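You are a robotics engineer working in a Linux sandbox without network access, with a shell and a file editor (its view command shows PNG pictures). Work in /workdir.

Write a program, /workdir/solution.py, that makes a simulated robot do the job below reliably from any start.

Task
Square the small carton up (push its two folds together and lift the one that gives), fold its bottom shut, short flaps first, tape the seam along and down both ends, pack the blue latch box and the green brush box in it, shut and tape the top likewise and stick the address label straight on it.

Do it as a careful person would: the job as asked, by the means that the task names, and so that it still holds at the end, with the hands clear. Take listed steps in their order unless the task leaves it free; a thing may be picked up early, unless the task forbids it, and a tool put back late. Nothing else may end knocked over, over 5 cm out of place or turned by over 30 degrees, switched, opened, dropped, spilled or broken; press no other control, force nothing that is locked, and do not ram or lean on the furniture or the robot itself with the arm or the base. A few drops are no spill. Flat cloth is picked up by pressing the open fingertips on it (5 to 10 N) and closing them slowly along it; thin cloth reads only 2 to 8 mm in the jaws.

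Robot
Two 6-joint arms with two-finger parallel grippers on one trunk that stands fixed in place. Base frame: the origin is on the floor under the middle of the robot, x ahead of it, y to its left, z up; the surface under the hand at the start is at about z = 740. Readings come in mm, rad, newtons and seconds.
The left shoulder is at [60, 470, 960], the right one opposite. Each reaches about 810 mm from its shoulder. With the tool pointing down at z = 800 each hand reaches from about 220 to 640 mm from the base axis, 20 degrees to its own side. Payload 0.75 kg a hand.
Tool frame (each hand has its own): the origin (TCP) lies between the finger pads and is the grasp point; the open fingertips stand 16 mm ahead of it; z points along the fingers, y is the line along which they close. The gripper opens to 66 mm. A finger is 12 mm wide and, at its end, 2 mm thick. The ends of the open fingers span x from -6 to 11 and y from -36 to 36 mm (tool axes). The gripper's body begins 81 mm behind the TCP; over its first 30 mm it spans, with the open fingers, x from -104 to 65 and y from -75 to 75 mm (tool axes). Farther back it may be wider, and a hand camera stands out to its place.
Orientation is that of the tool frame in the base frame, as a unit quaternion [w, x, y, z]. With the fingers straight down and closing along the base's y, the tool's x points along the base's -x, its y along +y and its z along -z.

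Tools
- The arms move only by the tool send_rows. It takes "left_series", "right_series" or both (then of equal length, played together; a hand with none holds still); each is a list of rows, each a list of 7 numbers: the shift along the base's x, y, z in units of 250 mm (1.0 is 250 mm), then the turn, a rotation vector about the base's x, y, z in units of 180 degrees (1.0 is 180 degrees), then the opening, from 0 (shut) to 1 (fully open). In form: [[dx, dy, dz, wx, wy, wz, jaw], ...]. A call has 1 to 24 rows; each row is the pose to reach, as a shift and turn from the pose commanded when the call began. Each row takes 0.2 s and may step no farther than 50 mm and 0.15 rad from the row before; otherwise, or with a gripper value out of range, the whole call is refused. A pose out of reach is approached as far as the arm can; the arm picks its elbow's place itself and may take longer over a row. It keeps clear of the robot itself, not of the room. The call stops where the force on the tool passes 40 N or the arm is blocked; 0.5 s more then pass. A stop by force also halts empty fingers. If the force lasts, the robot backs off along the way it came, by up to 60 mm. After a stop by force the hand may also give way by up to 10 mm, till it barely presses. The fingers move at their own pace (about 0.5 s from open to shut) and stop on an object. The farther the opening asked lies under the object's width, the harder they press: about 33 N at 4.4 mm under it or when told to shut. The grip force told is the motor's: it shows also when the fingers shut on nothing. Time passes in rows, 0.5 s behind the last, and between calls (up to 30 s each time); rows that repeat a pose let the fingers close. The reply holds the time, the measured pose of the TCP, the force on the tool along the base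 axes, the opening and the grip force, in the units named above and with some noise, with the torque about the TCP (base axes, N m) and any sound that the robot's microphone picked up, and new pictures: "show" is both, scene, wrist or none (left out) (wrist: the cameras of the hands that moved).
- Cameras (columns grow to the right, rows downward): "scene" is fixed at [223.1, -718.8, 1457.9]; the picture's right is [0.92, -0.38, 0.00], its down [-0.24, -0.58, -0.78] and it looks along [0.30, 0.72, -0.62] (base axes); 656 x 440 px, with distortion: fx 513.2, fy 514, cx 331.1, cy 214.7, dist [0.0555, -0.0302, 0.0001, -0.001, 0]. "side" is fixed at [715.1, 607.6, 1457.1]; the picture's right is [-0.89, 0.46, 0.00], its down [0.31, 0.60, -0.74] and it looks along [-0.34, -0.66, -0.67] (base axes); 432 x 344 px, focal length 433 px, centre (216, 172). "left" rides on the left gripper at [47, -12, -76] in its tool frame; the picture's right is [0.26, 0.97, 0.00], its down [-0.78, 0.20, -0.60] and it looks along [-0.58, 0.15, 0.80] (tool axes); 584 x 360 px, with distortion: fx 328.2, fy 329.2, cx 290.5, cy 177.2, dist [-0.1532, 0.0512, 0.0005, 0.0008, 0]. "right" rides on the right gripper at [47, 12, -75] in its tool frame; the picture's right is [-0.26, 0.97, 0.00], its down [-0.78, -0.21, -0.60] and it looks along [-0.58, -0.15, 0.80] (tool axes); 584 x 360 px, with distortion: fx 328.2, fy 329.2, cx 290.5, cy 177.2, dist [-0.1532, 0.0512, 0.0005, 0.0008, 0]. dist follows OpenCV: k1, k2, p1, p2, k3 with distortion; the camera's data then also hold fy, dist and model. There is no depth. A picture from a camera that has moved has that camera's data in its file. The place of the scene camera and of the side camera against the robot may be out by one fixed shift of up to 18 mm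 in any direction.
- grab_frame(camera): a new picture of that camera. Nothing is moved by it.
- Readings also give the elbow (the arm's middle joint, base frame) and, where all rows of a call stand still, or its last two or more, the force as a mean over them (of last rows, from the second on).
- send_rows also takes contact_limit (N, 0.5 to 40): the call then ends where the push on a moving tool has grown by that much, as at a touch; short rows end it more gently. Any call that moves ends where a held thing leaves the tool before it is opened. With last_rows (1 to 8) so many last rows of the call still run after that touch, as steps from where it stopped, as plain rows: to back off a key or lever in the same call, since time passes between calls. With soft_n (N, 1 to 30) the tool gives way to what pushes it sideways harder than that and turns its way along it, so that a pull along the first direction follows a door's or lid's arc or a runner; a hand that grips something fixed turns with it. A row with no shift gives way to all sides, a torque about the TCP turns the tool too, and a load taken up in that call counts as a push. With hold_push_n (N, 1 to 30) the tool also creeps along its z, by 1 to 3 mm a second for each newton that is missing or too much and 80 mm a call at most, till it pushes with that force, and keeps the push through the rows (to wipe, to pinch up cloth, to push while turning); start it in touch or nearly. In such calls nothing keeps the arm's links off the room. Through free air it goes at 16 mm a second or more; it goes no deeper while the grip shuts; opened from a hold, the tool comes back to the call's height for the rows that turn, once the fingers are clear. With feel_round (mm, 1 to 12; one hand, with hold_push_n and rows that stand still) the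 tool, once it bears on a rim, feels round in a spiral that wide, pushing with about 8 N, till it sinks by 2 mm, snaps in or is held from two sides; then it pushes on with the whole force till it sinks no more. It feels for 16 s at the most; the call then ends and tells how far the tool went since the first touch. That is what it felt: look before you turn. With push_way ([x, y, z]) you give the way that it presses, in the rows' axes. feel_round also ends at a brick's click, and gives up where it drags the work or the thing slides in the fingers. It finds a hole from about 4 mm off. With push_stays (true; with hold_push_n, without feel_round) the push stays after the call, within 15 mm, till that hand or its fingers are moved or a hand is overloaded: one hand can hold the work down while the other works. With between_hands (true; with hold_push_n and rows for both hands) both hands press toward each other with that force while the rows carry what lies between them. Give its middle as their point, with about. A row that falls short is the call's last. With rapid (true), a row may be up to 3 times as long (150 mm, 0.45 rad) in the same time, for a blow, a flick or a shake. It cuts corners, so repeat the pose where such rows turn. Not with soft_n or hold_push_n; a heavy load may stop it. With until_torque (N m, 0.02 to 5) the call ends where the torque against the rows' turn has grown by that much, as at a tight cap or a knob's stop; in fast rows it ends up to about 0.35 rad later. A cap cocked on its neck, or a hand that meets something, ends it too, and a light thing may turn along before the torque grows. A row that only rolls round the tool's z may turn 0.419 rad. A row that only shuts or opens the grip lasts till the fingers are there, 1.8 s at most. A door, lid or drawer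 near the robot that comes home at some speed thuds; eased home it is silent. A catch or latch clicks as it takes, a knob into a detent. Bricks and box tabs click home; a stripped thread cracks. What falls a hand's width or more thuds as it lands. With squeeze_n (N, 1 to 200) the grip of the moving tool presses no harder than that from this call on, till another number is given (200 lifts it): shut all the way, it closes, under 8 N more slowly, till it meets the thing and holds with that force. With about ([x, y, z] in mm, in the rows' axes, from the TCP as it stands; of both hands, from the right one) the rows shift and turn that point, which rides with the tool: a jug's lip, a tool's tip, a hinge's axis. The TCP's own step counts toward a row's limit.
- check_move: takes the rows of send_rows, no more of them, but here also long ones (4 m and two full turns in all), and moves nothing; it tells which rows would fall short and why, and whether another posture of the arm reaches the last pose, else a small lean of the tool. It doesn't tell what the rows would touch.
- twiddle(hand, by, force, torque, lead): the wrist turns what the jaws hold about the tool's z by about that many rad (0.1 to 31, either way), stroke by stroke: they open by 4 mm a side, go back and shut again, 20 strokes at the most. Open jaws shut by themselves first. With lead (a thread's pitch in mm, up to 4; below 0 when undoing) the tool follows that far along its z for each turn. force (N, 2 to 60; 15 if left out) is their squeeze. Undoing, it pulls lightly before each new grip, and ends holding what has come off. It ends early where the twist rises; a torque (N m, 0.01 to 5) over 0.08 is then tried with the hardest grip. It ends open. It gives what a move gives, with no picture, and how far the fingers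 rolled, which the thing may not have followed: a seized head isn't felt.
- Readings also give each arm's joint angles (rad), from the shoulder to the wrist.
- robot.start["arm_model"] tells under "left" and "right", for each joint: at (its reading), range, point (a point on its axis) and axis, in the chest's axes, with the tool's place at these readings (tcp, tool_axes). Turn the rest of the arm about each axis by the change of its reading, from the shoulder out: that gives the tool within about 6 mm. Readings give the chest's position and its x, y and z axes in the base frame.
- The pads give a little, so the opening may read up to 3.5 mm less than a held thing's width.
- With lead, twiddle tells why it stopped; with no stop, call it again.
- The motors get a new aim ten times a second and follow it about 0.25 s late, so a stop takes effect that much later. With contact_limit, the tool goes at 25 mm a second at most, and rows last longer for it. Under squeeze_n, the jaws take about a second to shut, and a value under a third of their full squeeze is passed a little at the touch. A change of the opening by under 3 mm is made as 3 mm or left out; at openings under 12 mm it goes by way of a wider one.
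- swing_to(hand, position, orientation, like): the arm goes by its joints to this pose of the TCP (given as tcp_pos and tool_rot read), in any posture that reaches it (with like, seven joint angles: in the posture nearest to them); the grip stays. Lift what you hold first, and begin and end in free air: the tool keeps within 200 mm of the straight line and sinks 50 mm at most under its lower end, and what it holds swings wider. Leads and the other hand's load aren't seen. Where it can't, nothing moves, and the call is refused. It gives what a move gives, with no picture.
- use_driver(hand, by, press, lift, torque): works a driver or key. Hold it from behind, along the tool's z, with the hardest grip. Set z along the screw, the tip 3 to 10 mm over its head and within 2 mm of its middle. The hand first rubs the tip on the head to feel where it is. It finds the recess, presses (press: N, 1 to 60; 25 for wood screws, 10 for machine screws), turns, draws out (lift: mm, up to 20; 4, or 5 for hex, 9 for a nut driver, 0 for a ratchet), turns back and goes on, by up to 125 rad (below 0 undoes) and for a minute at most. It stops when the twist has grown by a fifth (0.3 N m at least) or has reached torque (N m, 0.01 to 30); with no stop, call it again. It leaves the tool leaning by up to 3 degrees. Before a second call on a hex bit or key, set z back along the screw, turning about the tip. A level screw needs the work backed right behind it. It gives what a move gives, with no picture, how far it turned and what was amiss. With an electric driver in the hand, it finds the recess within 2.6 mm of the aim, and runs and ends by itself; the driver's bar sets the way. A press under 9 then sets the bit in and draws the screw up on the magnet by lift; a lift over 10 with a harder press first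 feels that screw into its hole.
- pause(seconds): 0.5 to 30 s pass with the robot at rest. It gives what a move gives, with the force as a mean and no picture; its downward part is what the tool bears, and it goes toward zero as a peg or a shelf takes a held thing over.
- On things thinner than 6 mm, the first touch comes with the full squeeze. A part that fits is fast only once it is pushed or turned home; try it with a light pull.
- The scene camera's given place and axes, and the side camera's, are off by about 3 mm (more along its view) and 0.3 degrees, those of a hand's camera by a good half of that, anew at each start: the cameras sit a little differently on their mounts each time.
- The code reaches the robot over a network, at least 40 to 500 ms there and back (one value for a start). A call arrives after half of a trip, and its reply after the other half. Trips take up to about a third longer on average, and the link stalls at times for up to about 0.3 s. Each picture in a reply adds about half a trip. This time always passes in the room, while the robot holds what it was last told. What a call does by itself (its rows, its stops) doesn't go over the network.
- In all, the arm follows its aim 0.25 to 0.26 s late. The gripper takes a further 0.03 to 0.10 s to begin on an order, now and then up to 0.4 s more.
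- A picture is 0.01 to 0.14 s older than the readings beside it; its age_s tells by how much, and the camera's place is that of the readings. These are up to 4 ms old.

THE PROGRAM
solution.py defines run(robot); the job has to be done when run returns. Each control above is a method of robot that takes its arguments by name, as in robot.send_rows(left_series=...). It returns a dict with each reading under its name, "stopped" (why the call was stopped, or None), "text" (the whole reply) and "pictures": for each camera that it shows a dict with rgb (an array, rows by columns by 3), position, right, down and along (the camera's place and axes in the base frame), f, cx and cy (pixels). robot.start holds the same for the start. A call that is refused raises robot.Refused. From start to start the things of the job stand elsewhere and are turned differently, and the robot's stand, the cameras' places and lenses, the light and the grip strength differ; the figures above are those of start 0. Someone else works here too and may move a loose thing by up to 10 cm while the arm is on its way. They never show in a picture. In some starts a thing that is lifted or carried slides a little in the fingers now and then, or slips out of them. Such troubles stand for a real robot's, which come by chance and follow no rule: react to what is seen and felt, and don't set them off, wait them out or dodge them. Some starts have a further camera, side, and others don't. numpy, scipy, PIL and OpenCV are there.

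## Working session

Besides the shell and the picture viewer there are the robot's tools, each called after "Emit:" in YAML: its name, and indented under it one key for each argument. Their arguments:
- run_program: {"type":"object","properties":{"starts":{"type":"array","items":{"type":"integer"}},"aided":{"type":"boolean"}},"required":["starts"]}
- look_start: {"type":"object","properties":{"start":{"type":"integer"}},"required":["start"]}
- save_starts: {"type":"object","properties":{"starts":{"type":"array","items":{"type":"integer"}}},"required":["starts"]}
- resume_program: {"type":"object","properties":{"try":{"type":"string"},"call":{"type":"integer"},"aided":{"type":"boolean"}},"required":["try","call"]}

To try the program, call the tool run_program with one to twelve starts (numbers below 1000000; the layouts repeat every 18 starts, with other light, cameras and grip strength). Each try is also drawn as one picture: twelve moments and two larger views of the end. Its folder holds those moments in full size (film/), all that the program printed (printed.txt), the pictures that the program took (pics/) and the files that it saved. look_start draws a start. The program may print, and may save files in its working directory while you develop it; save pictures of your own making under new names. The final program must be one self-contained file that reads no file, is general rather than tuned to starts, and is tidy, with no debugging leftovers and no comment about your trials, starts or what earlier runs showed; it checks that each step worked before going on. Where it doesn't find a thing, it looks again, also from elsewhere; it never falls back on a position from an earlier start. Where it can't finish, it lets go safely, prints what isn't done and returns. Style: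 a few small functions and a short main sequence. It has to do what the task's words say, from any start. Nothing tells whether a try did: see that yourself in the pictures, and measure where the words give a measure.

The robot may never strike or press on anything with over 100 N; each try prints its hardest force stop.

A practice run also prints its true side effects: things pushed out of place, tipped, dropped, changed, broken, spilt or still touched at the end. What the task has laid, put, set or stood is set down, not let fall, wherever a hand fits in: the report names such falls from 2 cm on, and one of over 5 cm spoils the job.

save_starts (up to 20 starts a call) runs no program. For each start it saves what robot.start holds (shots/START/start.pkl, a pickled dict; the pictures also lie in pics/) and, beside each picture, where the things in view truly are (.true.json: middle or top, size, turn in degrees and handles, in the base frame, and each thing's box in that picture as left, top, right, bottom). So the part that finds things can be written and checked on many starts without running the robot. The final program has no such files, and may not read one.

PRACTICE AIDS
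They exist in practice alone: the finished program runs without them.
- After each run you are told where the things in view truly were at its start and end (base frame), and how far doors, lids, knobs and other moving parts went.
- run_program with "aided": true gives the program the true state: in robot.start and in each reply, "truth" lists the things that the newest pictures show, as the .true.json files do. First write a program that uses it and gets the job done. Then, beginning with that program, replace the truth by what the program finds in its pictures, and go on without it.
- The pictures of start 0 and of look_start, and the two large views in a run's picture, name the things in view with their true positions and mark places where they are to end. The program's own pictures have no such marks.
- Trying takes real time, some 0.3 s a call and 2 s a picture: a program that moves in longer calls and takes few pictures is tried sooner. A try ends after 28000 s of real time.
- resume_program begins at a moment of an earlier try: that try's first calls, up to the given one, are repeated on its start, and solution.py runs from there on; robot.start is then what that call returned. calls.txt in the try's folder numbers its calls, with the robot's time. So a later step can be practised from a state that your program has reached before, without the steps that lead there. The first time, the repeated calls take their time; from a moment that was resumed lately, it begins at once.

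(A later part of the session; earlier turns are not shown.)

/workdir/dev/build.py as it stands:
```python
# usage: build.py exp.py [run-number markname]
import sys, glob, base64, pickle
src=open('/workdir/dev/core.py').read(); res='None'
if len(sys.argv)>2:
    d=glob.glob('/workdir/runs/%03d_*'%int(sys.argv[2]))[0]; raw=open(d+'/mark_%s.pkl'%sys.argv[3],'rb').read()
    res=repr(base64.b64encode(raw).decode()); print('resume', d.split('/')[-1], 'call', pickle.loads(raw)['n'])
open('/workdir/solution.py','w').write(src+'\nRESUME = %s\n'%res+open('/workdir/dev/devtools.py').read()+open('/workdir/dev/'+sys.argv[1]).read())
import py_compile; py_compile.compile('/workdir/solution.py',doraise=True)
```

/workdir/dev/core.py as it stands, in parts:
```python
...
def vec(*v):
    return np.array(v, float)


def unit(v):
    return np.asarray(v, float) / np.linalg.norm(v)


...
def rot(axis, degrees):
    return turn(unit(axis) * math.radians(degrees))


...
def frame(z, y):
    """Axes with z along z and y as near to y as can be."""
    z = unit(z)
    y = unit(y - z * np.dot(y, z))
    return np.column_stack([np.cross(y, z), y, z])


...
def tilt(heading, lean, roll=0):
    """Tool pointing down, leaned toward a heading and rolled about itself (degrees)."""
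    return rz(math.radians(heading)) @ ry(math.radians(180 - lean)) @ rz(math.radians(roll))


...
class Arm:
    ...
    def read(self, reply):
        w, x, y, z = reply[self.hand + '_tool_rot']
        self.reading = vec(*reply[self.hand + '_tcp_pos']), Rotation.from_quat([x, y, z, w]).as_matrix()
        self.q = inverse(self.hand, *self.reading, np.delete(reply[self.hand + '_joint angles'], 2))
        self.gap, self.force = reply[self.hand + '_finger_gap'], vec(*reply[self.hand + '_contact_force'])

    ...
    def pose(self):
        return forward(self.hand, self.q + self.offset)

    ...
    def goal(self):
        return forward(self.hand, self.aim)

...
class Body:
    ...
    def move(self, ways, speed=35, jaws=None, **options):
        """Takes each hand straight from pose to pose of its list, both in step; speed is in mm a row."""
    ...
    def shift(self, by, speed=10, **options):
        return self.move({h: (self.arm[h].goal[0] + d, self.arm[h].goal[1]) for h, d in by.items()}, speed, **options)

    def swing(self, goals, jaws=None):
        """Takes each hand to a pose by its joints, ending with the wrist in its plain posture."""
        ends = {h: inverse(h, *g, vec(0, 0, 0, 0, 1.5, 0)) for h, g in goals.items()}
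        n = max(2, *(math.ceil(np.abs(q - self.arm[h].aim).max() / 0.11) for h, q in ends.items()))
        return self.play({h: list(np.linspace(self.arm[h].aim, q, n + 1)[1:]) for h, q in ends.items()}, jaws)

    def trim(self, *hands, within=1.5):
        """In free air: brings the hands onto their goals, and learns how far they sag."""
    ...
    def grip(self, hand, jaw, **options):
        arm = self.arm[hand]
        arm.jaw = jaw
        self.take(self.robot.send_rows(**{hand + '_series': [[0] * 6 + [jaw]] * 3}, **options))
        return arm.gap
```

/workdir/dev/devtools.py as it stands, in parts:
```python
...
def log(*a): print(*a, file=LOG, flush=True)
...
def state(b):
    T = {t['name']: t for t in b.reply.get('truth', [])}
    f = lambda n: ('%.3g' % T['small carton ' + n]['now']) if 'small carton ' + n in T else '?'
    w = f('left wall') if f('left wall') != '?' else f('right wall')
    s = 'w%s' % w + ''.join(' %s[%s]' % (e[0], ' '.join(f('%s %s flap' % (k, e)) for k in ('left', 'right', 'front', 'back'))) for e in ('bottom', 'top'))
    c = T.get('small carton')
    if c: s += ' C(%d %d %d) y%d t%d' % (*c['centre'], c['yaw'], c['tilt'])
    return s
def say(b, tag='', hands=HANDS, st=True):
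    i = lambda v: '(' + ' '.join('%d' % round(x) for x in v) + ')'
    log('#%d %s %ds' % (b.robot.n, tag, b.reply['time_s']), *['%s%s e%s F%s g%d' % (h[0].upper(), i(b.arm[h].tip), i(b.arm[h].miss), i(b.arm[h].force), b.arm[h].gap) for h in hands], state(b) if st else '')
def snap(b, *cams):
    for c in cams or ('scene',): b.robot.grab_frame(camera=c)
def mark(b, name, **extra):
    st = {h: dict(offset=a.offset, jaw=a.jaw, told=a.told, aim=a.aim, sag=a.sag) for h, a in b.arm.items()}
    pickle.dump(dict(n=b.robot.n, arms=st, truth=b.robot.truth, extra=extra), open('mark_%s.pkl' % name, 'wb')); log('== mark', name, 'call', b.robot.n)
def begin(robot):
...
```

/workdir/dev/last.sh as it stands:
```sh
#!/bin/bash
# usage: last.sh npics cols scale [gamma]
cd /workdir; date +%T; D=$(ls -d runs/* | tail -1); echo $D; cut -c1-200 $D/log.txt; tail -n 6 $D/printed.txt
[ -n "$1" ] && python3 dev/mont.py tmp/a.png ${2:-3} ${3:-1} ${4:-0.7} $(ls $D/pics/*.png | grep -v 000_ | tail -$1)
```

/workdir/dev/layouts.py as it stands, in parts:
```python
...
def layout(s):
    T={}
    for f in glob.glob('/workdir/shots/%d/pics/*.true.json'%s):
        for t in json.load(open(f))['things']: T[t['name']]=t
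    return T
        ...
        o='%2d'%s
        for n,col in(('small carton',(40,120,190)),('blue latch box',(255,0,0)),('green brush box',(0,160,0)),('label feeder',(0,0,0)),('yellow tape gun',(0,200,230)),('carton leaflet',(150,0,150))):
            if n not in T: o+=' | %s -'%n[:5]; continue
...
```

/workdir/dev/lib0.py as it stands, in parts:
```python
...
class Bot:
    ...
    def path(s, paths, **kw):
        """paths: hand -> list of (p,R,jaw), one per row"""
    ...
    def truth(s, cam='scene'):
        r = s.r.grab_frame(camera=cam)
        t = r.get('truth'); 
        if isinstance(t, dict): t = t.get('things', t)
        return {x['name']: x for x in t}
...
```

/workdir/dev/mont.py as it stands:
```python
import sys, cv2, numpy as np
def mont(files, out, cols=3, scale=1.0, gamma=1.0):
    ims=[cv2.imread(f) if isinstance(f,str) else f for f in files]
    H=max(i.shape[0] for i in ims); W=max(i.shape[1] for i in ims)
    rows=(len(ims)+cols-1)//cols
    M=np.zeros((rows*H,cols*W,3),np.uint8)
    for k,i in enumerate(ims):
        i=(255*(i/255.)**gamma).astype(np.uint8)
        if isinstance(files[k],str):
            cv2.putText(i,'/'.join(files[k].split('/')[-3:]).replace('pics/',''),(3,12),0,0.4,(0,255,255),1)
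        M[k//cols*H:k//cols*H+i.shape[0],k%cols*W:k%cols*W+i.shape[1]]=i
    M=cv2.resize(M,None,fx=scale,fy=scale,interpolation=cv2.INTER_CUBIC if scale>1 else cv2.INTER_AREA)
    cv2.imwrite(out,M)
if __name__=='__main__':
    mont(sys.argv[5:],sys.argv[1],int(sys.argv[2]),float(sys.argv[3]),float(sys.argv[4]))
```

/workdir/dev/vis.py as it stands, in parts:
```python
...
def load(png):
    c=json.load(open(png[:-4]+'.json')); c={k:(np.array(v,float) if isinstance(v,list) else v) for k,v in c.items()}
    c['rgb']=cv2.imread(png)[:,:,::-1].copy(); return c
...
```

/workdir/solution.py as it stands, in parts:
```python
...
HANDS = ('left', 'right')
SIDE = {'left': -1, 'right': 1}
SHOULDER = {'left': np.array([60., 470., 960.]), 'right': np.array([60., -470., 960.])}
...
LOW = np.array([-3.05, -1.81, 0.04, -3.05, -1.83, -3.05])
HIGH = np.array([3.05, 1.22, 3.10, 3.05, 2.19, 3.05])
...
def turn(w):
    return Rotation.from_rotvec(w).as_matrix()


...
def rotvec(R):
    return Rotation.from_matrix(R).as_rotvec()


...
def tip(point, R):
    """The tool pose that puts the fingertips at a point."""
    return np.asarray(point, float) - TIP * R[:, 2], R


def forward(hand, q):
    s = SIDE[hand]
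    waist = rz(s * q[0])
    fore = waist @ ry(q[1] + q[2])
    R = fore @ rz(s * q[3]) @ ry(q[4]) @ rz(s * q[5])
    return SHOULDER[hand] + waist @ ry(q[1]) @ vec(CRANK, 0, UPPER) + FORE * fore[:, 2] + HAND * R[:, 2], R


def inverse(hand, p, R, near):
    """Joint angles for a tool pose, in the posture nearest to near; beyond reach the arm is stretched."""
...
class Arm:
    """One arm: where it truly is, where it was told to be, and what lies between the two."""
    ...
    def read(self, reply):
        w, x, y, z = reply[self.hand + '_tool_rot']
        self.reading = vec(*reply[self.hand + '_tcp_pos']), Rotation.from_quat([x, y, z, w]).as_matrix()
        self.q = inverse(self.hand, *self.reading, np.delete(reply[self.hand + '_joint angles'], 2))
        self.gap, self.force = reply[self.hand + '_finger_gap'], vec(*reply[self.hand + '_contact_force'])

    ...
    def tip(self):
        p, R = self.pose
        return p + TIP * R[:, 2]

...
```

View /workdir/tmp/a.png

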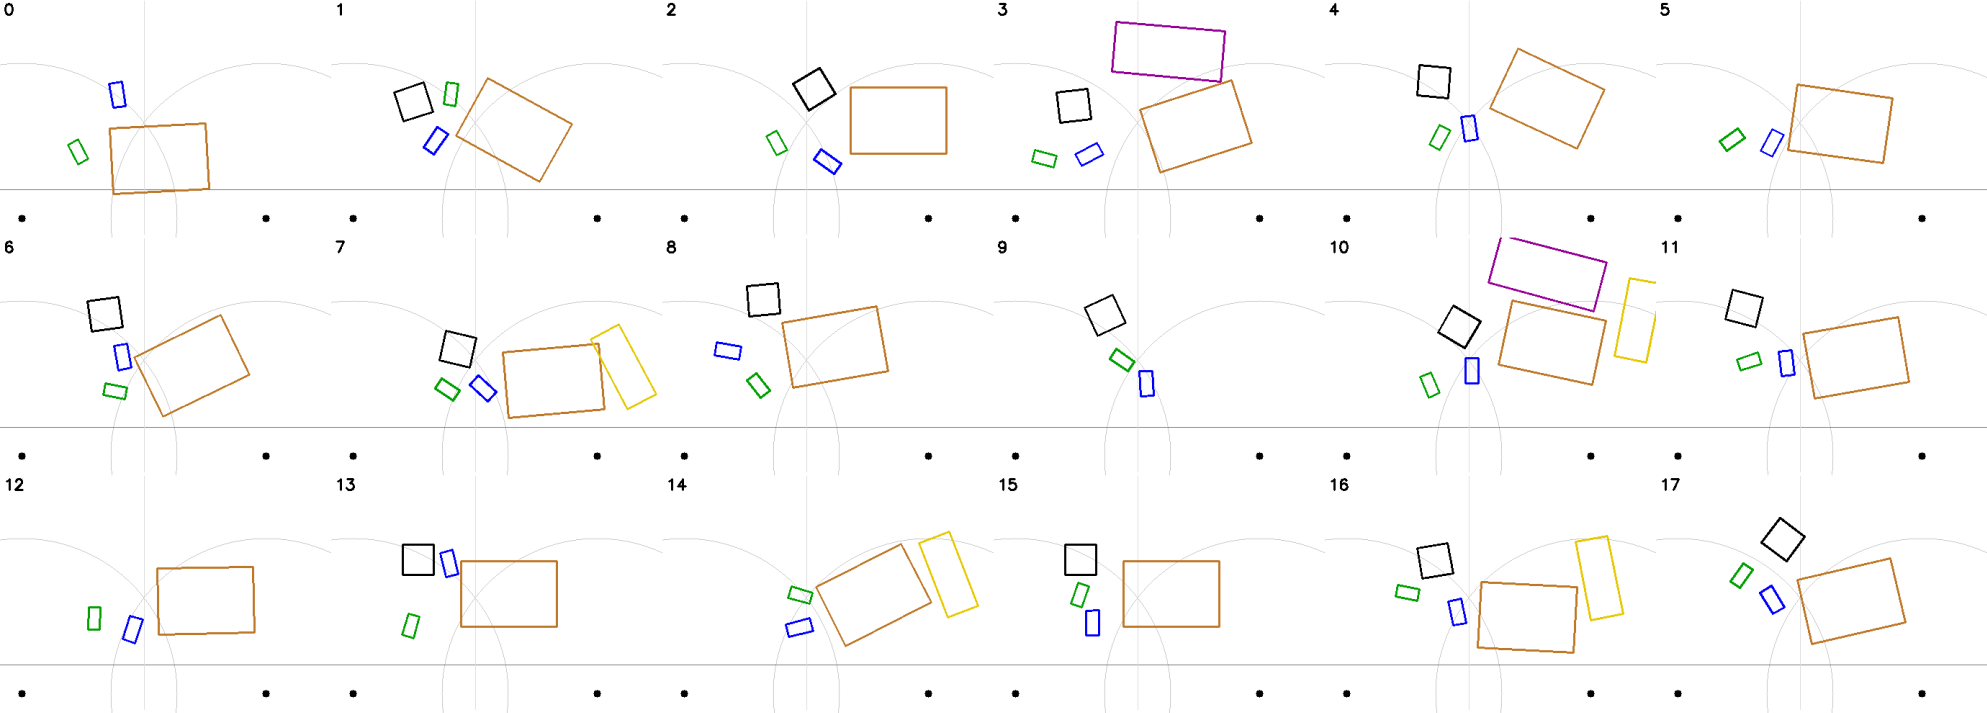

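```bash
cd /workdir && cat >> dev/devtools.py <<'E'
def cframe(b):
    """true carton frame: centre, axes (e1 to left wall, e2 front->back, e3 bottom->top)"""
    T = {t['name']: t for t in b.reply['truth']}; A, P = [], []
    for n, d, h in (('left', vec(111.75, 0, 0), 46.7), ('right', vec(-111.75, 0, 0), 46.7), ('back', vec(0, 76.75, 0), 50.7), ('front', vec(0, -76.75, 0), 50.7)):
        w = T.get('small carton %s wall' % n if n != 'front' else 'small carton')
        if w: A.append(d); P.append(w['centre'])
        for e, s in (('bottom', -1), ('top', 1)):
            f = T.get('small carton %s %s flap' % (n, e))
            if f: A.append(d + s * h * Z); P.append(f['pivot'])
    A, P = np.array(A), np.array(P, float)
    R = Rotation.align_vectors(P - P.mean(0), A - A.mean(0))[0].as_matrix()
    return P.mean(0) - R @ A.mean(0), R
def cstate(b):
    try: c, R = cframe(b)
    except Exception: return ''
    return 'c(%d %d %d) h%d e1z%.2f e2z%.2f e3z%.2f' % (*c, math.degrees(math.atan2(R[1, 0], R[0, 0])), *R[2])
def around(pose, point, R): return point + R @ (pose[0] - point), R @ pose[1]
def flat(deg): return vec(math.cos(math.radians(deg)), math.sin(math.radians(deg)), 0)
E
python3 - <<'E'
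s=open('/workdir/dev/devtools.py').read()
s=s.replace("""    c = T.get('small carton')
    if c: s += ' C(%d %d %d) y%d t%d' % (*c['centre'], c['yaw'], c['tilt'])
    return s""","""    return s + ' ' + cstate(b)""")
s=s.replace("f = lambda n: ('%.3g' % T['small carton ' + n]['now'])","f = lambda n: ('%d' % round(T['small carton ' + n]['now']))")
open('/workdir/dev/devtools.py','w').write(s)
E
cat > dev/e3.py <<'E'
def run(robot):
    b = begin(robot); b.right.sag[:] = np.radians([.4, .2, .2, -1.1, -1.6, 1.3])
    c, R = cframe(b); say(b, 'start')
    back = vec(*b.robot.truth['small carton back bottom flap']['pivot']); e3 = unit(R[:, 2] * [1, 1, 0])
    Rg = frame(e3, Z)
    b.move({'right': (vec(300, -200, 1020), tilt(30, 40, 30))}); say(b, 'up')
    b.move({'right': [(back - 105 * e3 + 60 * Z, Rg), (back - 105 * e3, Rg)]}); b.trim('right'); say(b, 'before'); log(np.degrees(b.right.q))
    snap(b, 'scene', 'right')
    b.move({'right': (back + 6 * e3, Rg)}, 15); say(b, 'in')
    b.grip('right', 0); say(b, 'grip'); mark(b, 'pinch')
    ax = np.cross(Z, e3); P = vec(380, -160, 1000)
    b.move({'right': [(b.right.goal[0] + 50 * Z, Rg)]}, 15); say(b, 'lift')
    b.move({'right': [(P, rot(ax, 45) @ Rg), (P, rot(ax, 90) @ Rg)]}, 15); say(b, 'pitched'); snap(b, 'scene', 'side')
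    Rd = rot(Z, -105) @ rot(ax, 90) @ Rg; goal = vec(400, -90, 0) + 77 * flat(-105)
    b.move({'right': [(P, rot(Z, -50) @ rot(ax, 90) @ Rg), (goal + 1000 * Z, Rd), (goal + 940 * Z, Rd)]}, 15); b.trim('right'); say(b, 'yawed'); log(np.degrees(b.right.q))
    b.move({'right': (goal + 912 * Z, Rd)}, 6); say(b, 'down'); snap(b, 'scene', 'side')
    b.grip('right', 0.6); say(b, 'open')
    b.shift({'right': 120 * Z}, 20); say(b, 'out'); snap(b, 'scene', 'side')
    mark(b, 'stood')
E
python3 dev/build.py e3.py 17 set
```

```text
resume 017_start13 call 31
```

Emit:
resume_program:
  try: "017_start13"
  call: 31
  aided: true

```text
start 13: the program ran to its end; ended at 101 s after 25 calls; force stops 0; side effects: none; picture: runs/018_start13/film.png
truly, at the start (base frame, mm): small carton middle [445.0, -55.0, 742.0], turned -90.0 degrees; blue latch box middle [562.0, 100.0, 760.0], turned -76.0 degrees; small carton inside top [400.0, -55.0, 818.0], turned -90.0 degrees; green brush box middle [321.0, 248.0, 756.0], turned -106.0 degrees; address label middle [550.0, 220.0, 815.0], turned -90.0 degrees; label feeder middle [576.0, 220.0, 777.0], turned -90.0 degrees; small carton back bottom flap middle [356.0, -205.0, 751.0], turned to 0.0 degrees (shut 90.0, open 0.0); small carton front bottom flap middle [356.0, -55.0, 742.0], turned to 0.0 degrees (shut 90.0, open 0.0); small carton left bottom flap middle [360.0, -20.0, 748.0], turned to 0.0 degrees (shut 90.0, open 0.0); small carton left wall middle [445.0, -20.0, 748.0], turned to 2.0 degrees (shut 90.0, open 0.0); small carton back wall middle [445.0, -205.0, 751.0], turned to 178.0 degrees (shut 90.0, open 0.0); small carton left top flap middle [530.0, -20.0, 748.0], turned to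 0.0 degrees (shut 90.0, open 0.0); small carton back top flap middle [534.0, -205.0, 751.0], turned to 0.0 degrees (shut 90.0, open 0.0); small carton front top flap middle [534.0, -55.0, 742.0], turned to 0.0 degrees (shut 90.0, open 0.0)
truly, at the end (base frame, mm): small carton middle [450.0, -70.0, 742.0], turned -89.0 degrees; blue latch box middle [563.0, 113.0, 760.0], turned -89.0 degrees; green brush box middle [321.0, 248.0, 756.0], turned -106.0 degrees; address label middle [550.0, 220.0, 815.0], turned -90.0 degrees; small carton left wall middle [449.0, 37.0, 819.0], turned to 86.6 degrees (shut 90.0, open 0.0); label feeder middle [576.0, 220.0, 777.0], turned -90.0 degrees; small carton back top flap middle [539.0, -78.0, 895.0], turned to 0.0 degrees (shut 90.0, open 0.0); small carton back wall middle [450.0, -79.0, 895.0], turned to 93.4 degrees (shut 90.0, open 0.0); small carton back bottom flap middle [361.0, -80.0, 895.0], turned to 0.0 degrees (shut 90.0, open 0.0); small carton right top flap middle [536.0, -186.0, 818.0], turned to -0.0 degrees (shut 90.0, open 0.0); small carton right wall middle [451.0, -187.0, 818.0], turned to 86.6 degrees (shut 90.0, open 0.0); small carton front bottom flap middle [361.0, -71.0, 742.0], turned to 0.0 degrees (shut 90.0, open 0.0); small carton right bottom flap middle [366.0, -187.0, 818.0], turned to -0.0 degrees (shut 90.0, open 0.0); small carton front top flap middle [539.0, -69.0, 742.0], turned to 0.2 degrees (shut 90.0, open 0.0)
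truly, parts that move: small carton back bottom flap turns from 90 (shut) to 0 (open) degrees: 0 at the start, 0 to 0 on the way, 0 at the end; small carton front bottom flap turns from 90 (shut) to 0 (open) degrees: 0 at the start, 0 to 0 on the way, 0 at the end; small carton left bottom flap turns from 90 (shut) to 0 (open) degrees: 0 at the start, 0 to 0 on the way, 0 at the end; small carton left wall turns from 90 (shut) to 0 (open) degrees: 2 at the start, 2 to 135 on the way, 86.6 at the end; small carton back wall turns from 90 (shut) to 0 (open) degrees: 178 at the start, 45 to 178 on the way, 93.4 at the end; small carton left top flap turns from 90 (shut) to 0 (open) degrees: 0 at the start, 0 to 0 on the way, 0 at the end; small carton back top flap turns from 90 (shut) to 0 (open) degrees: 0 at the start, 0 to 0 on the way, 0 at the end; small carton front top flap turns from 90 (shut) to 0 (open) degrees: 0 at the start, 0 to 0.2 on the way, 0.2 at the end
```

```bash
cd /workdir && dev/last.sh 8 4 0.75 0.7
```

```text
20:01:46
runs/018_start13
#31 start 62s L(386 250 955) e(6 0 5) F(1 0 0) g0 R(459 -132 938) e(2 2 -13) F(8 9 2) g66 w87 b[0 0 0 0] t[? 0 0 0] c(449 -75 818) h90 e1z0.02 e2z1.00 e3z0.00
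#32 up 65s L(386 250 955) e(6 0 5) F(2 -1 0) g0 R(311 -189 1010) e(2 6 2) F(3 5 2) g66 w87 b[0 0 0 0] t[? 0 0 0] c(449 -75 818) h90 e1z0.02 e2z1.00 e3z0.00
#36 before 71s L(386 250 956) e(6 0 6) F(1 0 -1) g0 R(302 -141 980) e(-5 -66 92) F(1 6 -1) g66 w87 b[0 0 0 0] t[? 0 0 0] c(449 -75 818) h90 e1z0.02 e2z1.00 e3z0.00
[ 74.4  -7.8 136.6 -90.1  42.6 175.6]
#39 in 75s L(386 250 956) e(6 0 6) F(0 0 -1) g0 R(366 -137 963) e(-51 -62 78) F(-3 -7 0) g66 w87 b[0 0 0 0] t[? 0 0 0] c(449 -74 818) h90 e1z0.02 e2z1.00 e3z0.00
#40 grip 77s L(386 250 956) e(6 0 6) F(0 -1 1) g0 R(366 -136 964) e(-51 -60 78) F(-2 -4 1) g0 w87 b[0 0 0 0] t[? 0 0 0] c(449 -74 818) h90 e1z0.02 e2z1.00 e3z0.00
== mark pinch call 40
#41 lift 79s L(386 250 956) e(6 0 6) F(1 0 -1) g0 R(373 -88 986) e(-45 -11 50) F(1 1 2) g0 w87 b[0 0 0 0] t[? 0 0 0] c(449 -74 818) h90 e1z0.02 e2z1.00 e3z0.00
#43 pitched 82s L(386 250 956) e(6 0 6) F(0 0 0) g0 R(433 -28 1024) e(44 137 37) F(0 1 1) g0 w87 b[0 0 0 0] t[? 0 0 0] c(449 -74 818) h90 e1z0.02 e2z1.00 e3z0.00
#49 yawed 92s L(386 250 956) e(6 0 6) F(1 0 -1) g0 R(540 -41 1143) e(147 123 212) F(0 -1 -3) g0 w87 b[0 0 0 0] t[? 0 0 0] c(449 -74 818) h90 e1z0.02 e2z1.00 e3z0.00
[ 54.2  44.5  17.9 -40.2  79.4  82.5]
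#50 down 93s L(386 250 956) e(6 0 6) F(1 0 0) g0 R(540 -40 1139) e(147 124 236) F(0 1 -3) g0 w87 b[0 0 0 0] t[? 0 0 0] c(449 -74 818) h90 e1z0.02 e2z1.00 e3z0.00
#53 open 96s L(386 250 956) e(6 0 6) F(-1 -1 0) g0 R(539 -43 1149) e(145 121 246) F(-2 -2 -4) g39 w87 b[? 0 0 0] t[? 0 0 0] c(449 -74 819) h90 e1z0.03 e2z1.00 e3z-0.00
#54 out 99s L(386 250 956) e(6 0 6) F(0 -1 -1) g0 R(514 -64 1183) e(118 98 150) F(5 7 0) g39 w87 b[? 0 0 0] t[? 0 0 0] c(449 -74 819) h90 e1z0.03 e2z1.00 e3z-0.00
== mark stood call 56
```

```bash
cd /workdir && cat > dev/dry.py <<'E'
"""Dry run of solution.py against a perfect robot: reports joint limits, reach, and hand-to-table/hand-to-hand clearances."""
import sys, os, pickle, base64, json, glob, numpy as np
sys.path.insert(0, '/workdir'); os.chdir('/workdir/tmp')
import importlib.util
spec = importlib.util.spec_from_file_location('sol', '/workdir/solution.py'); S = importlib.util.module_from_spec(spec); spec.loader.exec_module(S)
from scipy.spatial.transform import Rotation
def hull(jaw):
    g = 2 + 33 * jaw
    P = [(x, s * g, 16) for x in (-6, 11) for s in (1, -1)] + [(x, s * (g + 10), -40) for x in (-10, 15) for s in (1, -1)]
    P += [(x, y, z) for x in (-25, 0, 25) for y in (-75, -40, 0, 40, 75) for z in (-81, -111)]
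    P += [(x, y, z) for x in (-104, -65, 65) for y in (-25, 25) for z in (-81, -125)]
    P += [(x, y, z) for x in (-30, 30) for y in (-30, 30) for z in (-150, -200)]
    return np.array(P, float)
class Fake:
    class Refused(Exception): pass
    def __init__(s):
        s.start = pickle.load(open('/workdir/shots/13/start.pkl', 'rb')); s.t = 0; s.n = 0
        s.off = {'left': np.radians([1.5, .1, .35, -3.5, -1.7, 1.5]), 'right': np.radians([.4, .8, -.4, -2.2, .46, -1.3])}
        s.told, s.q, s.jaw, s.sag = {}, {}, {}, {h: np.zeros(6) for h in S.HANDS}
        from layouts import layout
        s.truth = list(layout(13).values())
        if 'yellow tape gun' not in [t['name'] for t in s.truth]: s.truth.append(dict(name='yellow tape gun', centre=[459, -476, 769], yaw=10, handles=[[370, -509, 769]]))
        for h in S.HANDS:
            a = S.Arm(h, s.start); s.told[h], s.q[h], s.jaw[h] = a.told, a.q, 1.
        if getattr(S, 'RESUME', None):
            st = pickle.loads(base64.b64decode(S.RESUME)); s.n = st['n']; s.truth = list({**{t['name']: t for t in s.truth}, **st['truth']}.values())
            for h in S.HANDS:
                a = st['arms'][h]; s.told[h], s.q[h], s.jaw[h], s.sag[h], s.off[h] = a['told'], a['aim'] - a['offset'] + a['sag'], a['jaw'], a['sag'], a['offset']
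        s.start = dict(s.start, **s.reply())
    def reply(s):
        r = dict(time_s=s.t, stopped=None, text='', pictures={}, truth=s.truth)
        for h in S.HANDS:
            q = s.q[h] - s.sag[h]; p, R = S.forward(h, q); x, y, z, w = Rotation.from_matrix(R).as_quat()
            r.update({h + '_tcp_pos': list(p), h + '_tool_rot': [w, x, y, z], h + '_joint angles': list(np.insert(q, 2, 0)), h + '_finger_gap': 66 * s.jaw[h], h + '_contact_force': [0, 0, 0]})
        return r
    def send_rows(s, left_series=None, right_series=None, **k):
        s.n += 1; ser = {h: r for h, r in (('left', left_series), ('right', right_series)) if r}; base = dict(s.told); W = {}
        def warn(key, v):
            if v > 0: W[key] = max(W.get(key, 0), v)
        n = len(next(iter(ser.values()))); assert n <= 24
        for i in range(n):
            for h, rows in ser.items():
                r = np.array(rows[i]); p, R = base[h][0] + 250 * r[:3], S.turn(r[3:6] * np.pi) @ base[h][1]
                assert np.linalg.norm(p - s.told[h][0]) <= 50.01 and np.linalg.norm(S.rotvec(R @ s.told[h][1].T)) <= .1501
                q = S.inverse(h, p, R, s.q[h]); warn(h + ' jump', np.degrees(np.abs(q - s.q[h]).max()) - 20)
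                s.told[h], s.q[h], s.jaw[h] = (p, R), q, r[6]
                warn(h + ' reach>595', np.linalg.norm(p - S.HAND * R[:, 2] - S.SHOULDER[h]) - 595)
                for j in range(6): warn('%s q%d' % (h, j + 1), np.degrees(max(S.LOW[j] - q[j], q[j] - S.HIGH[j])))
                warn(h + ' singular', 12 - abs(np.degrees(q[4])))
            P = {}
            for h in S.HANDS:
                p, R = S.forward(h, s.q[h] - s.sag[h] + s.off[h]); P[h] = p + hull(s.jaw[h]) @ R.T
                warn(h + ' body<760', 760 - P[h][8:, 2].min())
                warn(h + ' platform', np.minimum(190 - P[h][:, 0], 850 - P[h][:, 2]).max())
            warn('hands<35', 35 - np.linalg.norm(P['left'][:, None] - P['right'][None], axis=2).min())
        s.t += .2 * n + .9
        if W: print('#%d' % s.n, {k: round(float(v)) for k, v in W.items()})
        return s.reply()
    def grab_frame(s, camera): s.n += 1; return dict(text='', pictures={}, truth=s.truth)
    def pause(s, seconds): s.n += 1; s.t += seconds; return s.reply()
sys.path.insert(0, '/workdir/dev')
f = Fake(); S.run(f); print('dry ok: %d s, calls %d' % (f.t, f.n))
E
sed -i 's/Rg = frame(e3, Z)/Rg = frame(e3, -Z)/; s/tilt(30, 40, 30)/tilt(30, 40, 90)/' dev/e3.py; python3 dev/build.py e3.py 17 set && python3 dev/dry.py; grep -v '^#' tmp/log.txt
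```

```text
resume 017_start13 call 31
#34 {'right platform': 12}
#35 {'right platform': 8}
#36 {'right platform': 8}
dry ok: 36 s, calls 52
[ 84.5  38.5 110.8 -92.7  86.5  61.1]
== mark pinch call 40
[43.3 18.2 87.8  2.2 73.1 59.4]
== mark stood call 52
```

Emit:
resume_program:
  try: "017_start13"
  call: 31
  aided: true

```text
start 13: the program ran to its end; ended at 110 s after 24 calls; force stops 0; side effects: none; picture: runs/019_start13/film.png
truly, at the start (base frame, mm): small carton middle [445.0, -55.0, 742.0], turned -90.0 degrees; blue latch box middle [562.0, 100.0, 760.0], turned -76.0 degrees; small carton inside top [400.0, -55.0, 818.0], turned -90.0 degrees; green brush box middle [321.0, 248.0, 756.0], turned -106.0 degrees; address label middle [550.0, 220.0, 815.0], turned -90.0 degrees; label feeder middle [576.0, 220.0, 777.0], turned -90.0 degrees; small carton back bottom flap middle [356.0, -205.0, 751.0], turned to 0.0 degrees (shut 90.0, open 0.0); small carton front bottom flap middle [356.0, -55.0, 742.0], turned to 0.0 degrees (shut 90.0, open 0.0); small carton left bottom flap middle [360.0, -20.0, 748.0], turned to 0.0 degrees (shut 90.0, open 0.0); small carton left wall middle [445.0, -20.0, 748.0], turned to 2.0 degrees (shut 90.0, open 0.0); small carton back wall middle [445.0, -205.0, 751.0], turned to 178.0 degrees (shut 90.0, open 0.0); small carton left top flap middle [530.0, -20.0, 748.0], turned to 0.0 degrees (shut 90.0, open 0.0); small carton back top flap middle [534.0, -205.0, 751.0], turned to 0.0 degrees (shut 90.0, open 0.0); small carton front top flap middle [534.0, -55.0, 742.0], turned to 0.0 degrees (shut 90.0, open 0.0)
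truly, at the end (base frame, mm): small carton middle [431.0, -19.0, 866.0], turned 165.0 degrees; blue latch box middle [563.0, 113.0, 760.0], turned -89.0 degrees; small carton inside top [411.0, -93.0, 911.0], turned 165.0 degrees; green brush box middle [321.0, 248.0, 756.0], turned -106.0 degrees; address label middle [550.0, 220.0, 815.0], turned -90.0 degrees; small carton back bottom flap middle [380.0, -164.0, 955.0], turned to 0.0 degrees (shut 90.0, open 0.0); small carton right bottom flap middle [297.0, -62.0, 951.0], turned to -0.0 degrees (shut 90.0, open 0.0); small carton left bottom flap middle [513.0, -120.0, 951.0], turned to 0.0 degrees (shut 90.0, open 0.0); small carton back wall middle [380.0, -164.0, 866.0], turned to 94.5 degrees (shut 90.0, open 0.0); small carton front bottom flap middle [431.0, -19.0, 955.0], turned to 0.1 degrees (shut 90.0, open 0.0); small carton right wall middle [297.0, -63.0, 866.0], turned to 85.5 degrees (shut 90.0, open 0.0); small carton left wall middle [513.0, -120.0, 866.0], turned to 85.5 degrees (shut 90.0, open 0.0); small carton back top flap middle [380.0, -164.0, 778.0], turned to -0.1 degrees (shut 90.0, open 0.0); label feeder middle [576.0, 220.0, 777.0], turned -90.0 degrees; small carton right top flap middle [297.0, -62.0, 782.0], turned to -0.0 degrees (shut 90.0, open 0.0); small carton left top flap middle [513.0, -120.0, 782.0], turned to 0.8 degrees (shut 90.0, open 0.0)
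truly, parts that move: small carton back bottom flap turns from 90 (shut) to 0 (open) degrees: 0 at the start, -0.1 to 0.2 on the way, 0 at the end; small carton front bottom flap turns from 90 (shut) to 0 (open) degrees: 0 at the start, 0 to 0.1 on the way, 0.1 at the end; small carton left bottom flap turns from 90 (shut) to 0 (open) degrees: 0 at the start, 0 to 0 on the way, 0 at the end; small carton left wall turns from 90 (shut) to 0 (open) degrees: 2 at the start, 2 to 86.6 on the way, 85.5 at the end; small carton back wall turns from 90 (shut) to 0 (open) degrees: 178 at the start, 93.4 to 178 on the way, 94.5 at the end; small carton left top flap turns from 90 (shut) to 0 (open) degrees: 0 at the start, 0 to 0.8 on the way, 0.8 at the end; small carton back top flap turns from 90 (shut) to 0 (open) degrees: 0 at the start, -0.1 to 0 on the way, -0.1 at the end; small carton front top flap turns from 90 (shut) to 0 (open) degrees: 0 at the start, 0 to 0.3 on the way, 0.3 at the end
```

```bash
cd /workdir && dev/last.sh 8 4 0.75 0.7
```

```text
20:05:40
runs/019_start13
#31 start 62s L(386 250 955) e(6 0 5) F(1 0 0) g0 R(459 -132 938) e(2 2 -13) F(8 9 2) g66 w87 b[0 0 0 0] t[? 0 0 0] c(449 -75 818) h90 e1z0.02 e2z1.00 e3z0.00
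#32 up 66s L(386 250 955) e(6 0 6) F(2 -1 0) g0 R(311 -189 1012) e(2 5 4) F(2 4 2) g66 w87 b[0 0 0 0] t[? 0 0 0] c(449 -75 818) h90 e1z0.02 e2z1.00 e3z0.00
#36 before 76s L(386 250 956) e(6 0 6) F(0 -1 0) g0 R(310 -81 895) e(0 0 0) F(-1 -4 1) g66 w87 b[0 0 0 0] t[? 0 0 0] c(449 -75 818) h90 e1z0.02 e2z1.00 e3z0.00
[ 84.5  38.5 110.9 -92.8  86.5  61.3]
#39 in 81s L(386 250 956) e(6 0 6) F(0 0 -1) g0 R(421 -80 892) e(0 0 -3) F(-1 -3 0) g66 w86 b[0 0 0 0] t[1 0 0 0] c(460 -75 818) h90 e1z0.02 e2z1.00 e3z-0.00
#40 grip 83s L(386 250 956) e(6 0 6) F(1 0 0) g0 R(421 -80 893) e(0 0 -2) F(-1 -2 1) g2 w86 b[0 0 0 0] t[1 0 0 0] c(461 -75 818) h90 e1z0.02 e2z1.00 e3z0.00
== mark pinch call 40
#41 lift 85s L(386 250 956) e(6 0 6) F(0 -1 0) g0 R(422 -80 934) e(1 0 -10) F(1 2 -4) g2 w86 b[0 0 0 0] t[1 0 0 0] c(460 -76 859) h89 e1z0.00 e2z1.00 e3z-0.02
#42 pitched 89s L(386 250 956) e(6 0 6) F(1 -1 0) g0 R(379 -160 980) e(0 1 -4) F(-5 -5 -4) g2 w85 b[0 0 0 0] t[1 0 0 0] c(300 -153 947) h87 e1z-0.04 e2z-0.04 e3z-1.00
#48 yawed 100s L(386 250 956) e(6 0 6) F(1 0 0) g0 R(381 -164 923) e(0 0 -1) F(2 2 -2) g2 w85 b[0 0 0 0] t[1 0 0 0] c(405 -91 885) h-16 e1z-0.01 e2z0.02 e3z-1.00
[43.3 18.5 87.6  2.  73.1 59.6]
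#49 down 102s L(386 250 956) e(6 0 6) F(0 -1 0) g0 R(380 -164 902) e(-1 1 6) F(2 4 2) g2 w86 b[0 0 0 0] t[1 0 0 0] c(405 -91 866) h-16 e1z0.00 e2z-0.00 e3z-1.00
#52 open 105s L(386 250 956) e(6 0 6) F(1 0 0) g0 R(380 -164 902) e(0 0 6) F(-2 0 0) g39 w86 b[0 0 0 0] t[1 ? 0 0] c(405 -91 866) h-16 e1z0.00 e2z-0.00 e3z-1.00
#53 out 108s L(386 250 956) e(6 0 6) F(1 0 0) g0 R(382 -163 1016) e(2 1 0) F(0 -2 -3) g39 w86 b[0 0 0 0] t[1 ? 0 0] c(405 -91 866) h-16 e1z0.00 e2z-0.00 e3z-1.00
== mark stood call 55
```

View /workdir/tmp/a.png

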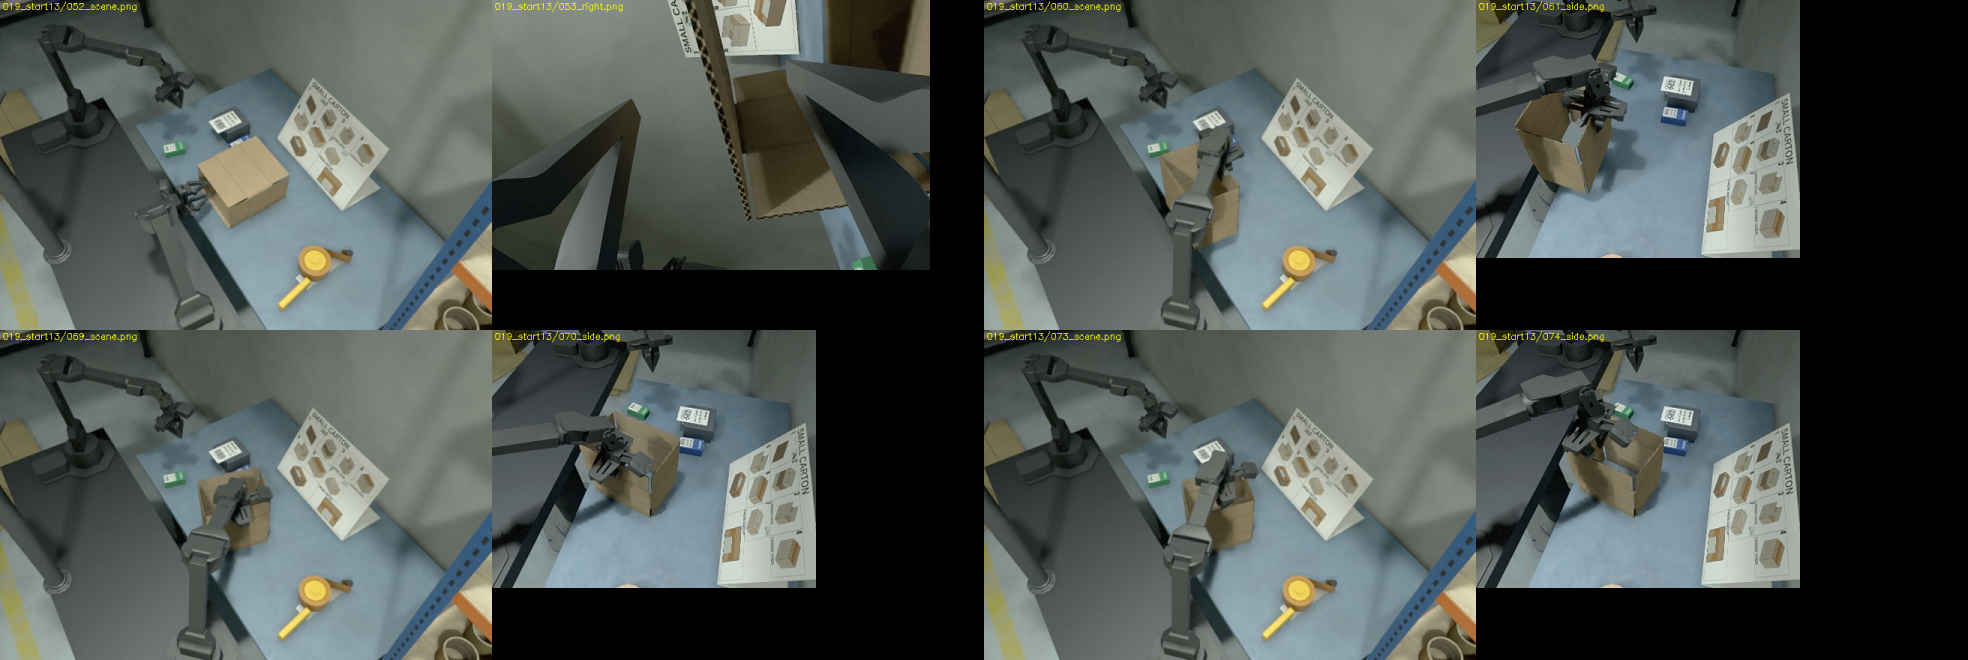

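```bash
cd /workdir
grep -n "CAM" -A6 dev/lib0.py | head -40; cat >> dev/devtools.py <<'E'
def look_pose(hand, eye, target, up, row=80):
    """Tool pose that puts the hand camera at eye, with target on the middle column at this row; up is the picture's up."""
    s = -SIDE[hand]; right = unit([.26 * s, .97, 0]); along = unit([-.58, .15 * s, .80]); down = np.cross(along, right)
    ray = unit(along + down * (row - 177) / 329)
    R = frame(np.asarray(target, float) - eye, up) @ frame(ray, -down).T
    return eye - R @ vec(47, -12 * s, -75.5), R
E
cat > dev/e4.py <<'E'
def run(robot):
    b = begin(robot); Rg = b.right.goal[1]; ax = np.cross(Z, Rg[:, 2]); P = vec(380, -160, 1000)
    b.move({'right': [(b.right.goal[0] + 50 * Z, Rg), (P, rot(ax, 45) @ Rg), (P, rot(ax, 90) @ Rg)]}, 20)
    Rd = rot(Z, -130) @ rot(ax, 90) @ Rg; goal = vec(390, -110, 0) + 77 * flat(-130)
    b.move({'right': [(P, rot(Z, -60) @ rot(ax, 90) @ Rg), (goal + 1000 * Z, Rd), (goal + 940 * Z, Rd)]}, 20); b.trim('right')
    b.move({'right': (goal + 917 * Z, Rd)}, 6); b.grip('right', 0.6); b.shift({'right': 120 * Z}, 20); say(b, 'out'); snap(b, 'scene')
    c, R = cframe(b); d = flat(math.degrees(math.atan2(R[1, 0], R[0, 0])) + 180); n = np.cross(d, Z); hd = math.degrees(math.atan2(d[1], d[0]))
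    mark(b, 'stood')
    Rs = {'left': tilt(hd + 180, 20), 'right': tilt(hd, 20)}; sg = {'left': 1, 'right': -1}
    def way(pts): return {h: [tip(c + sg[h] * (110 - s) * d + (46.7 + z) * Z, Rs[h]) for s, z in pts] for h in HANDS}
    b.move(way([(-25, 105)]), jaws={'left': 0, 'right': 0}); b.move(way([(-25, 45)])); b.trim('left', 'right'); say(b, 'short0'); snap(b, 'scene')
    b.move(way([(10, 45), (40, 32)]), 8); say(b, 'short1')
    b.move(way([(50, 4)]), 8); say(b, 'short2'); snap(b, 'scene', 'side')
    b.move(way([(45, 30), (35, 70)]), 8); say(b, 'released')
    b.move(way([(45, 30), (50, 4), (48, -20)]), 8); say(b, 'short3')
    b.move(way([(50, 4), (45, 30)]), 8); say(b, 'released')
    b.move(way([(50, 4), (48, -20), (42, -38)]), 8); say(b, 'short4'); snap(b, 'scene', 'side')
    b.move(way([(48, -20), (50, 4), (45, 30)]), 8); say(b, 'released')
    b.move(way([(20, 110)])); snap(b, 'scene', 'side'); say(b, 'up')
    mark(b, 'shorts')
    T = vec(330, 120, 1100)
    b.move({'left': (T, tilt(-90, 90)), 'right': look_pose('right', vec(330, -130, 1110), T + 80 * Y, -Z)}, jaws={'right': 1}); snap(b, 'right')
    b.move({'left': (T + 100 * X, tilt(0, 90)), 'right': look_pose('right', vec(340, -150, 1110), T + 10 * X, -Z)}); snap(b, 'right')
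    b.move({'left': (T + 100 * X, tilt(0, 90, 90))}); snap(b, 'right'); b.grip('left', 1); snap(b, 'right')
    log(b.left.pose, b.right.pose)
E
python3 dev/build.py e4.py 19 pinch && python3 dev/dry.py; grep -v '^#' tmp/log.txt
```

```text
70:CAM = {'right': (A(47, 12, -75), np.column_stack([unit([-.2588, .9659, 0]), unit([-.776, -.208, -.596]), unit([-.576, -.154, .803])])),
71-       'left': (A(47, -12, -76), np.column_stack([unit([.2588, .9659, 0]), unit([-.776, .208, -.596]), unit([-.576, .154, .803])]))}
72-def view(h, target, way, dist, down):
73-    """tool pose such that camera looks along way at target from dist, picture down toward down"""
74-    Rc = frame(way, y=down)
75:    R = Rot.from_matrix(Rc @ CAM[h][1].T).as_matrix()
76:    return np.array(target, float) - unit(way) * dist - R @ CAM[h][0], R
77-LOG = open('log.txt', 'w')
78-def log(*a): print(*a, file=LOG, flush=True)
79-def say(b, tag='', hands=('left', 'right')):
80-    for h in hands:
81-        log(tag, 't=%.1f' % b.last['time_s'], h[0], b.pos(h), 'err', b.pos(h) - b.p[h], 'rerr', np.degrees(rotvec(b.ori(h) @ b.R[h].T)), 'F', b.force(h), 'gap', b.last[h + '_finger_gap'], b.last['stopped'] or '')
82-    for l in b.last['text'].split('\n'):
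resume 019_start13 call 40
#48 {'hands<35': 33, 'right reach>595': 10, 'left reach>595': 10}
#49 {'left reach>595': 10, 'right reach>595': 10, 'hands<35': 28}
#51 {'left reach>595': 10, 'right reach>595': 10, 'hands<35': 26}
#52 {'left reach>595': 10, 'right reach>595': 10, 'hands<35': 26}
#53 {'left reach>595': 10, 'right reach>595': 10, 'hands<35': 24}
#54 {'left reach>595': 10, 'right reach>595': 10, 'hands<35': 24}
#57 {'left reach>595': 10, 'right reach>595': 10, 'hands<35': 24}
#58 {'left reach>595': 10, 'right reach>595': 10, 'hands<35': 27}
#59 {'left reach>595': 10, 'right reach>595': 10, 'hands<35': 27}
#60 {'left reach>595': 10, 'right reach>595': 10, 'hands<35': 26}
#61 {'left reach>595': 10, 'right reach>595': 10, 'hands<35': 22}
#62 {'left reach>595': 10, 'right reach>595': 10, 'hands<35': 26}
#63 {'left reach>595': 10, 'right reach>595': 10, 'hands<35': 25}
#64 {'left reach>595': 10, 'right reach>595': 10, 'hands<35': 26, 'left q2': 1, 'right q2': 0}
#67 {'left reach>595': 10, 'right reach>595': 10, 'hands<35': 25}
#68 {'left reach>595': 10, 'right reach>595': 10, 'hands<35': 26}
#69 {'left reach>595': 10, 'right reach>595': 10, 'hands<35': 28}
#72 {'left reach>595': 10, 'right reach>595': 10, 'hands<35': 34, 'left q5': 7, 'right q5': 4, 'left q6': 36, 'right q6': 49}
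#73 {'left q6': 59, 'right q6': 89}
#75 {'left q6': 55, 'right q6': 88, 'left q4': 85}
#77 {'left q4': 85}
#79 {'left q4': 85}
dry ok: 105 s, calls 80
== mark stood call 47
== mark shorts call 71
(array([ 430.,  120., 1100.]), array([[ 0., -0.,  1.],
       [ 1., -0., -0.],
       [ 0.,  1.,  0.]])) (array([ 339.9,  -61.7, 1125.9]), array([[ 0.3, -1. ,  0. ],
       [-0.4, -0.1,  0.9],
       [-0.9, -0.2, -0.4]]))
```

```bash
cd /workdir && cat >> dev/devtools.py <<'E'
DRY = False
def work(b, nominal=(390, -110, 866.3), heading=140):
    """centre and heading (toward the near-left end) of the standing carton"""
    if DRY: return vec(*nominal), heading
    c, R = cframe(b); hd = math.degrees(math.atan2(R[1, 0], R[0, 0]))
    return c, (hd - heading + 90) % 180 - 90 + heading
E
sed -i 's/^f = Fake(); S.run/S.DRY = True; f = Fake(); S.run/' dev/dry.py
python3 - <<'E'
s=open('/workdir/dev/e4.py').read()
s=s.replace("c, R = cframe(b); d = flat(math.degrees(math.atan2(R[1, 0], R[0, 0])) + 180); n = np.cross(d, Z); hd = math.degrees(math.atan2(d[1], d[0]))","c, hd = work(b); d = flat(hd)")
s=s.replace("    T = vec(330, 120, 1100)\n","    T = vec(330, 120, 1100); b.swing({'left': (T + 80 * Y, tilt(-70, 70)), 'right': (vec(330, -150, 1100), tilt(70, 70))})\n")
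open('/workdir/dev/e4.py','w').write(s)
E
python3 dev/build.py e4.py 19 pinch && python3 dev/dry.py; grep -v '^#' tmp/log.txt
```

```text
resume 019_start13 call 40
#49 {'right reach>595': 5}
#52 {'hands<35': 24}
#53 {'hands<35': 26}
#56 {'hands<35': 32}
#57 {'hands<35': 30}
#58 {'hands<35': 34}
#59 {'hands<35': 29}
#62 {'hands<35': 34}
#63 {'hands<35': 7}
#69 {'left q4': 85, 'left q6': 66}
#71 {'left q4': 85, 'left q6': 156}
#73 {'left q4': 85, 'left q6': 156}
dry ok: 68 s, calls 74
== mark stood call 47
== mark shorts call 65
(array([ 430.,  120., 1100.]), array([[ 0., -0.,  1.],
       [ 1.,  0., -0.],
       [-0.,  1.,  0.]])) (array([ 339.9,  -61.7, 1125.9]), array([[ 0.3, -1. ,  0. ],
       [-0.4, -0.1,  0.9],
       [-0.9, -0.2, -0.4]]))
```

```bash
cd /workdir && python3 - <<'E'
s=open('/workdir/dev/e4.py').read()
s=s.replace("'right': tilt(hd, 20)}","'right': tilt(hd, 20, 180)}")
s=s[:s.index("    T = vec(330")]+'''    T = vec(400, 130, 1100); b.swing({'left': (T, tilt(-45, 80)), 'right': look_pose('right', vec(270, -10, 1100), T - 70 * flat(-45), -Z)}, jaws={'right': 1}); snap(b, 'right')
    log(b.left.pose, b.right.pose)
    b.swing({'left': (T, tilt(-45, 80, 90))}); snap(b, 'right'); b.grip('left', 1); snap(b, 'right')
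    log(b.left.pose, b.right.pose)
'''
open('/workdir/dev/e4.py','w').write(s)
E
python3 dev/build.py e4.py 19 pinch && python3 dev/dry.py
```

```text
resume 019_start13 call 40
#48 {'right reach>595': 5}
#52 {'hands<35': 8}
#56 {'hands<35': 8}
#57 {'hands<35': 4}
#58 {'hands<35': 8}
#61 {'hands<35': 7}
#65 {'hands<35': 18}
#66 {'hands<35': 20, 'left singular': 11, 'right singular': 2}
#68 {'hands<35': 18}
#70 {'hands<35': 6}
dry ok: 61 s, calls 71
```

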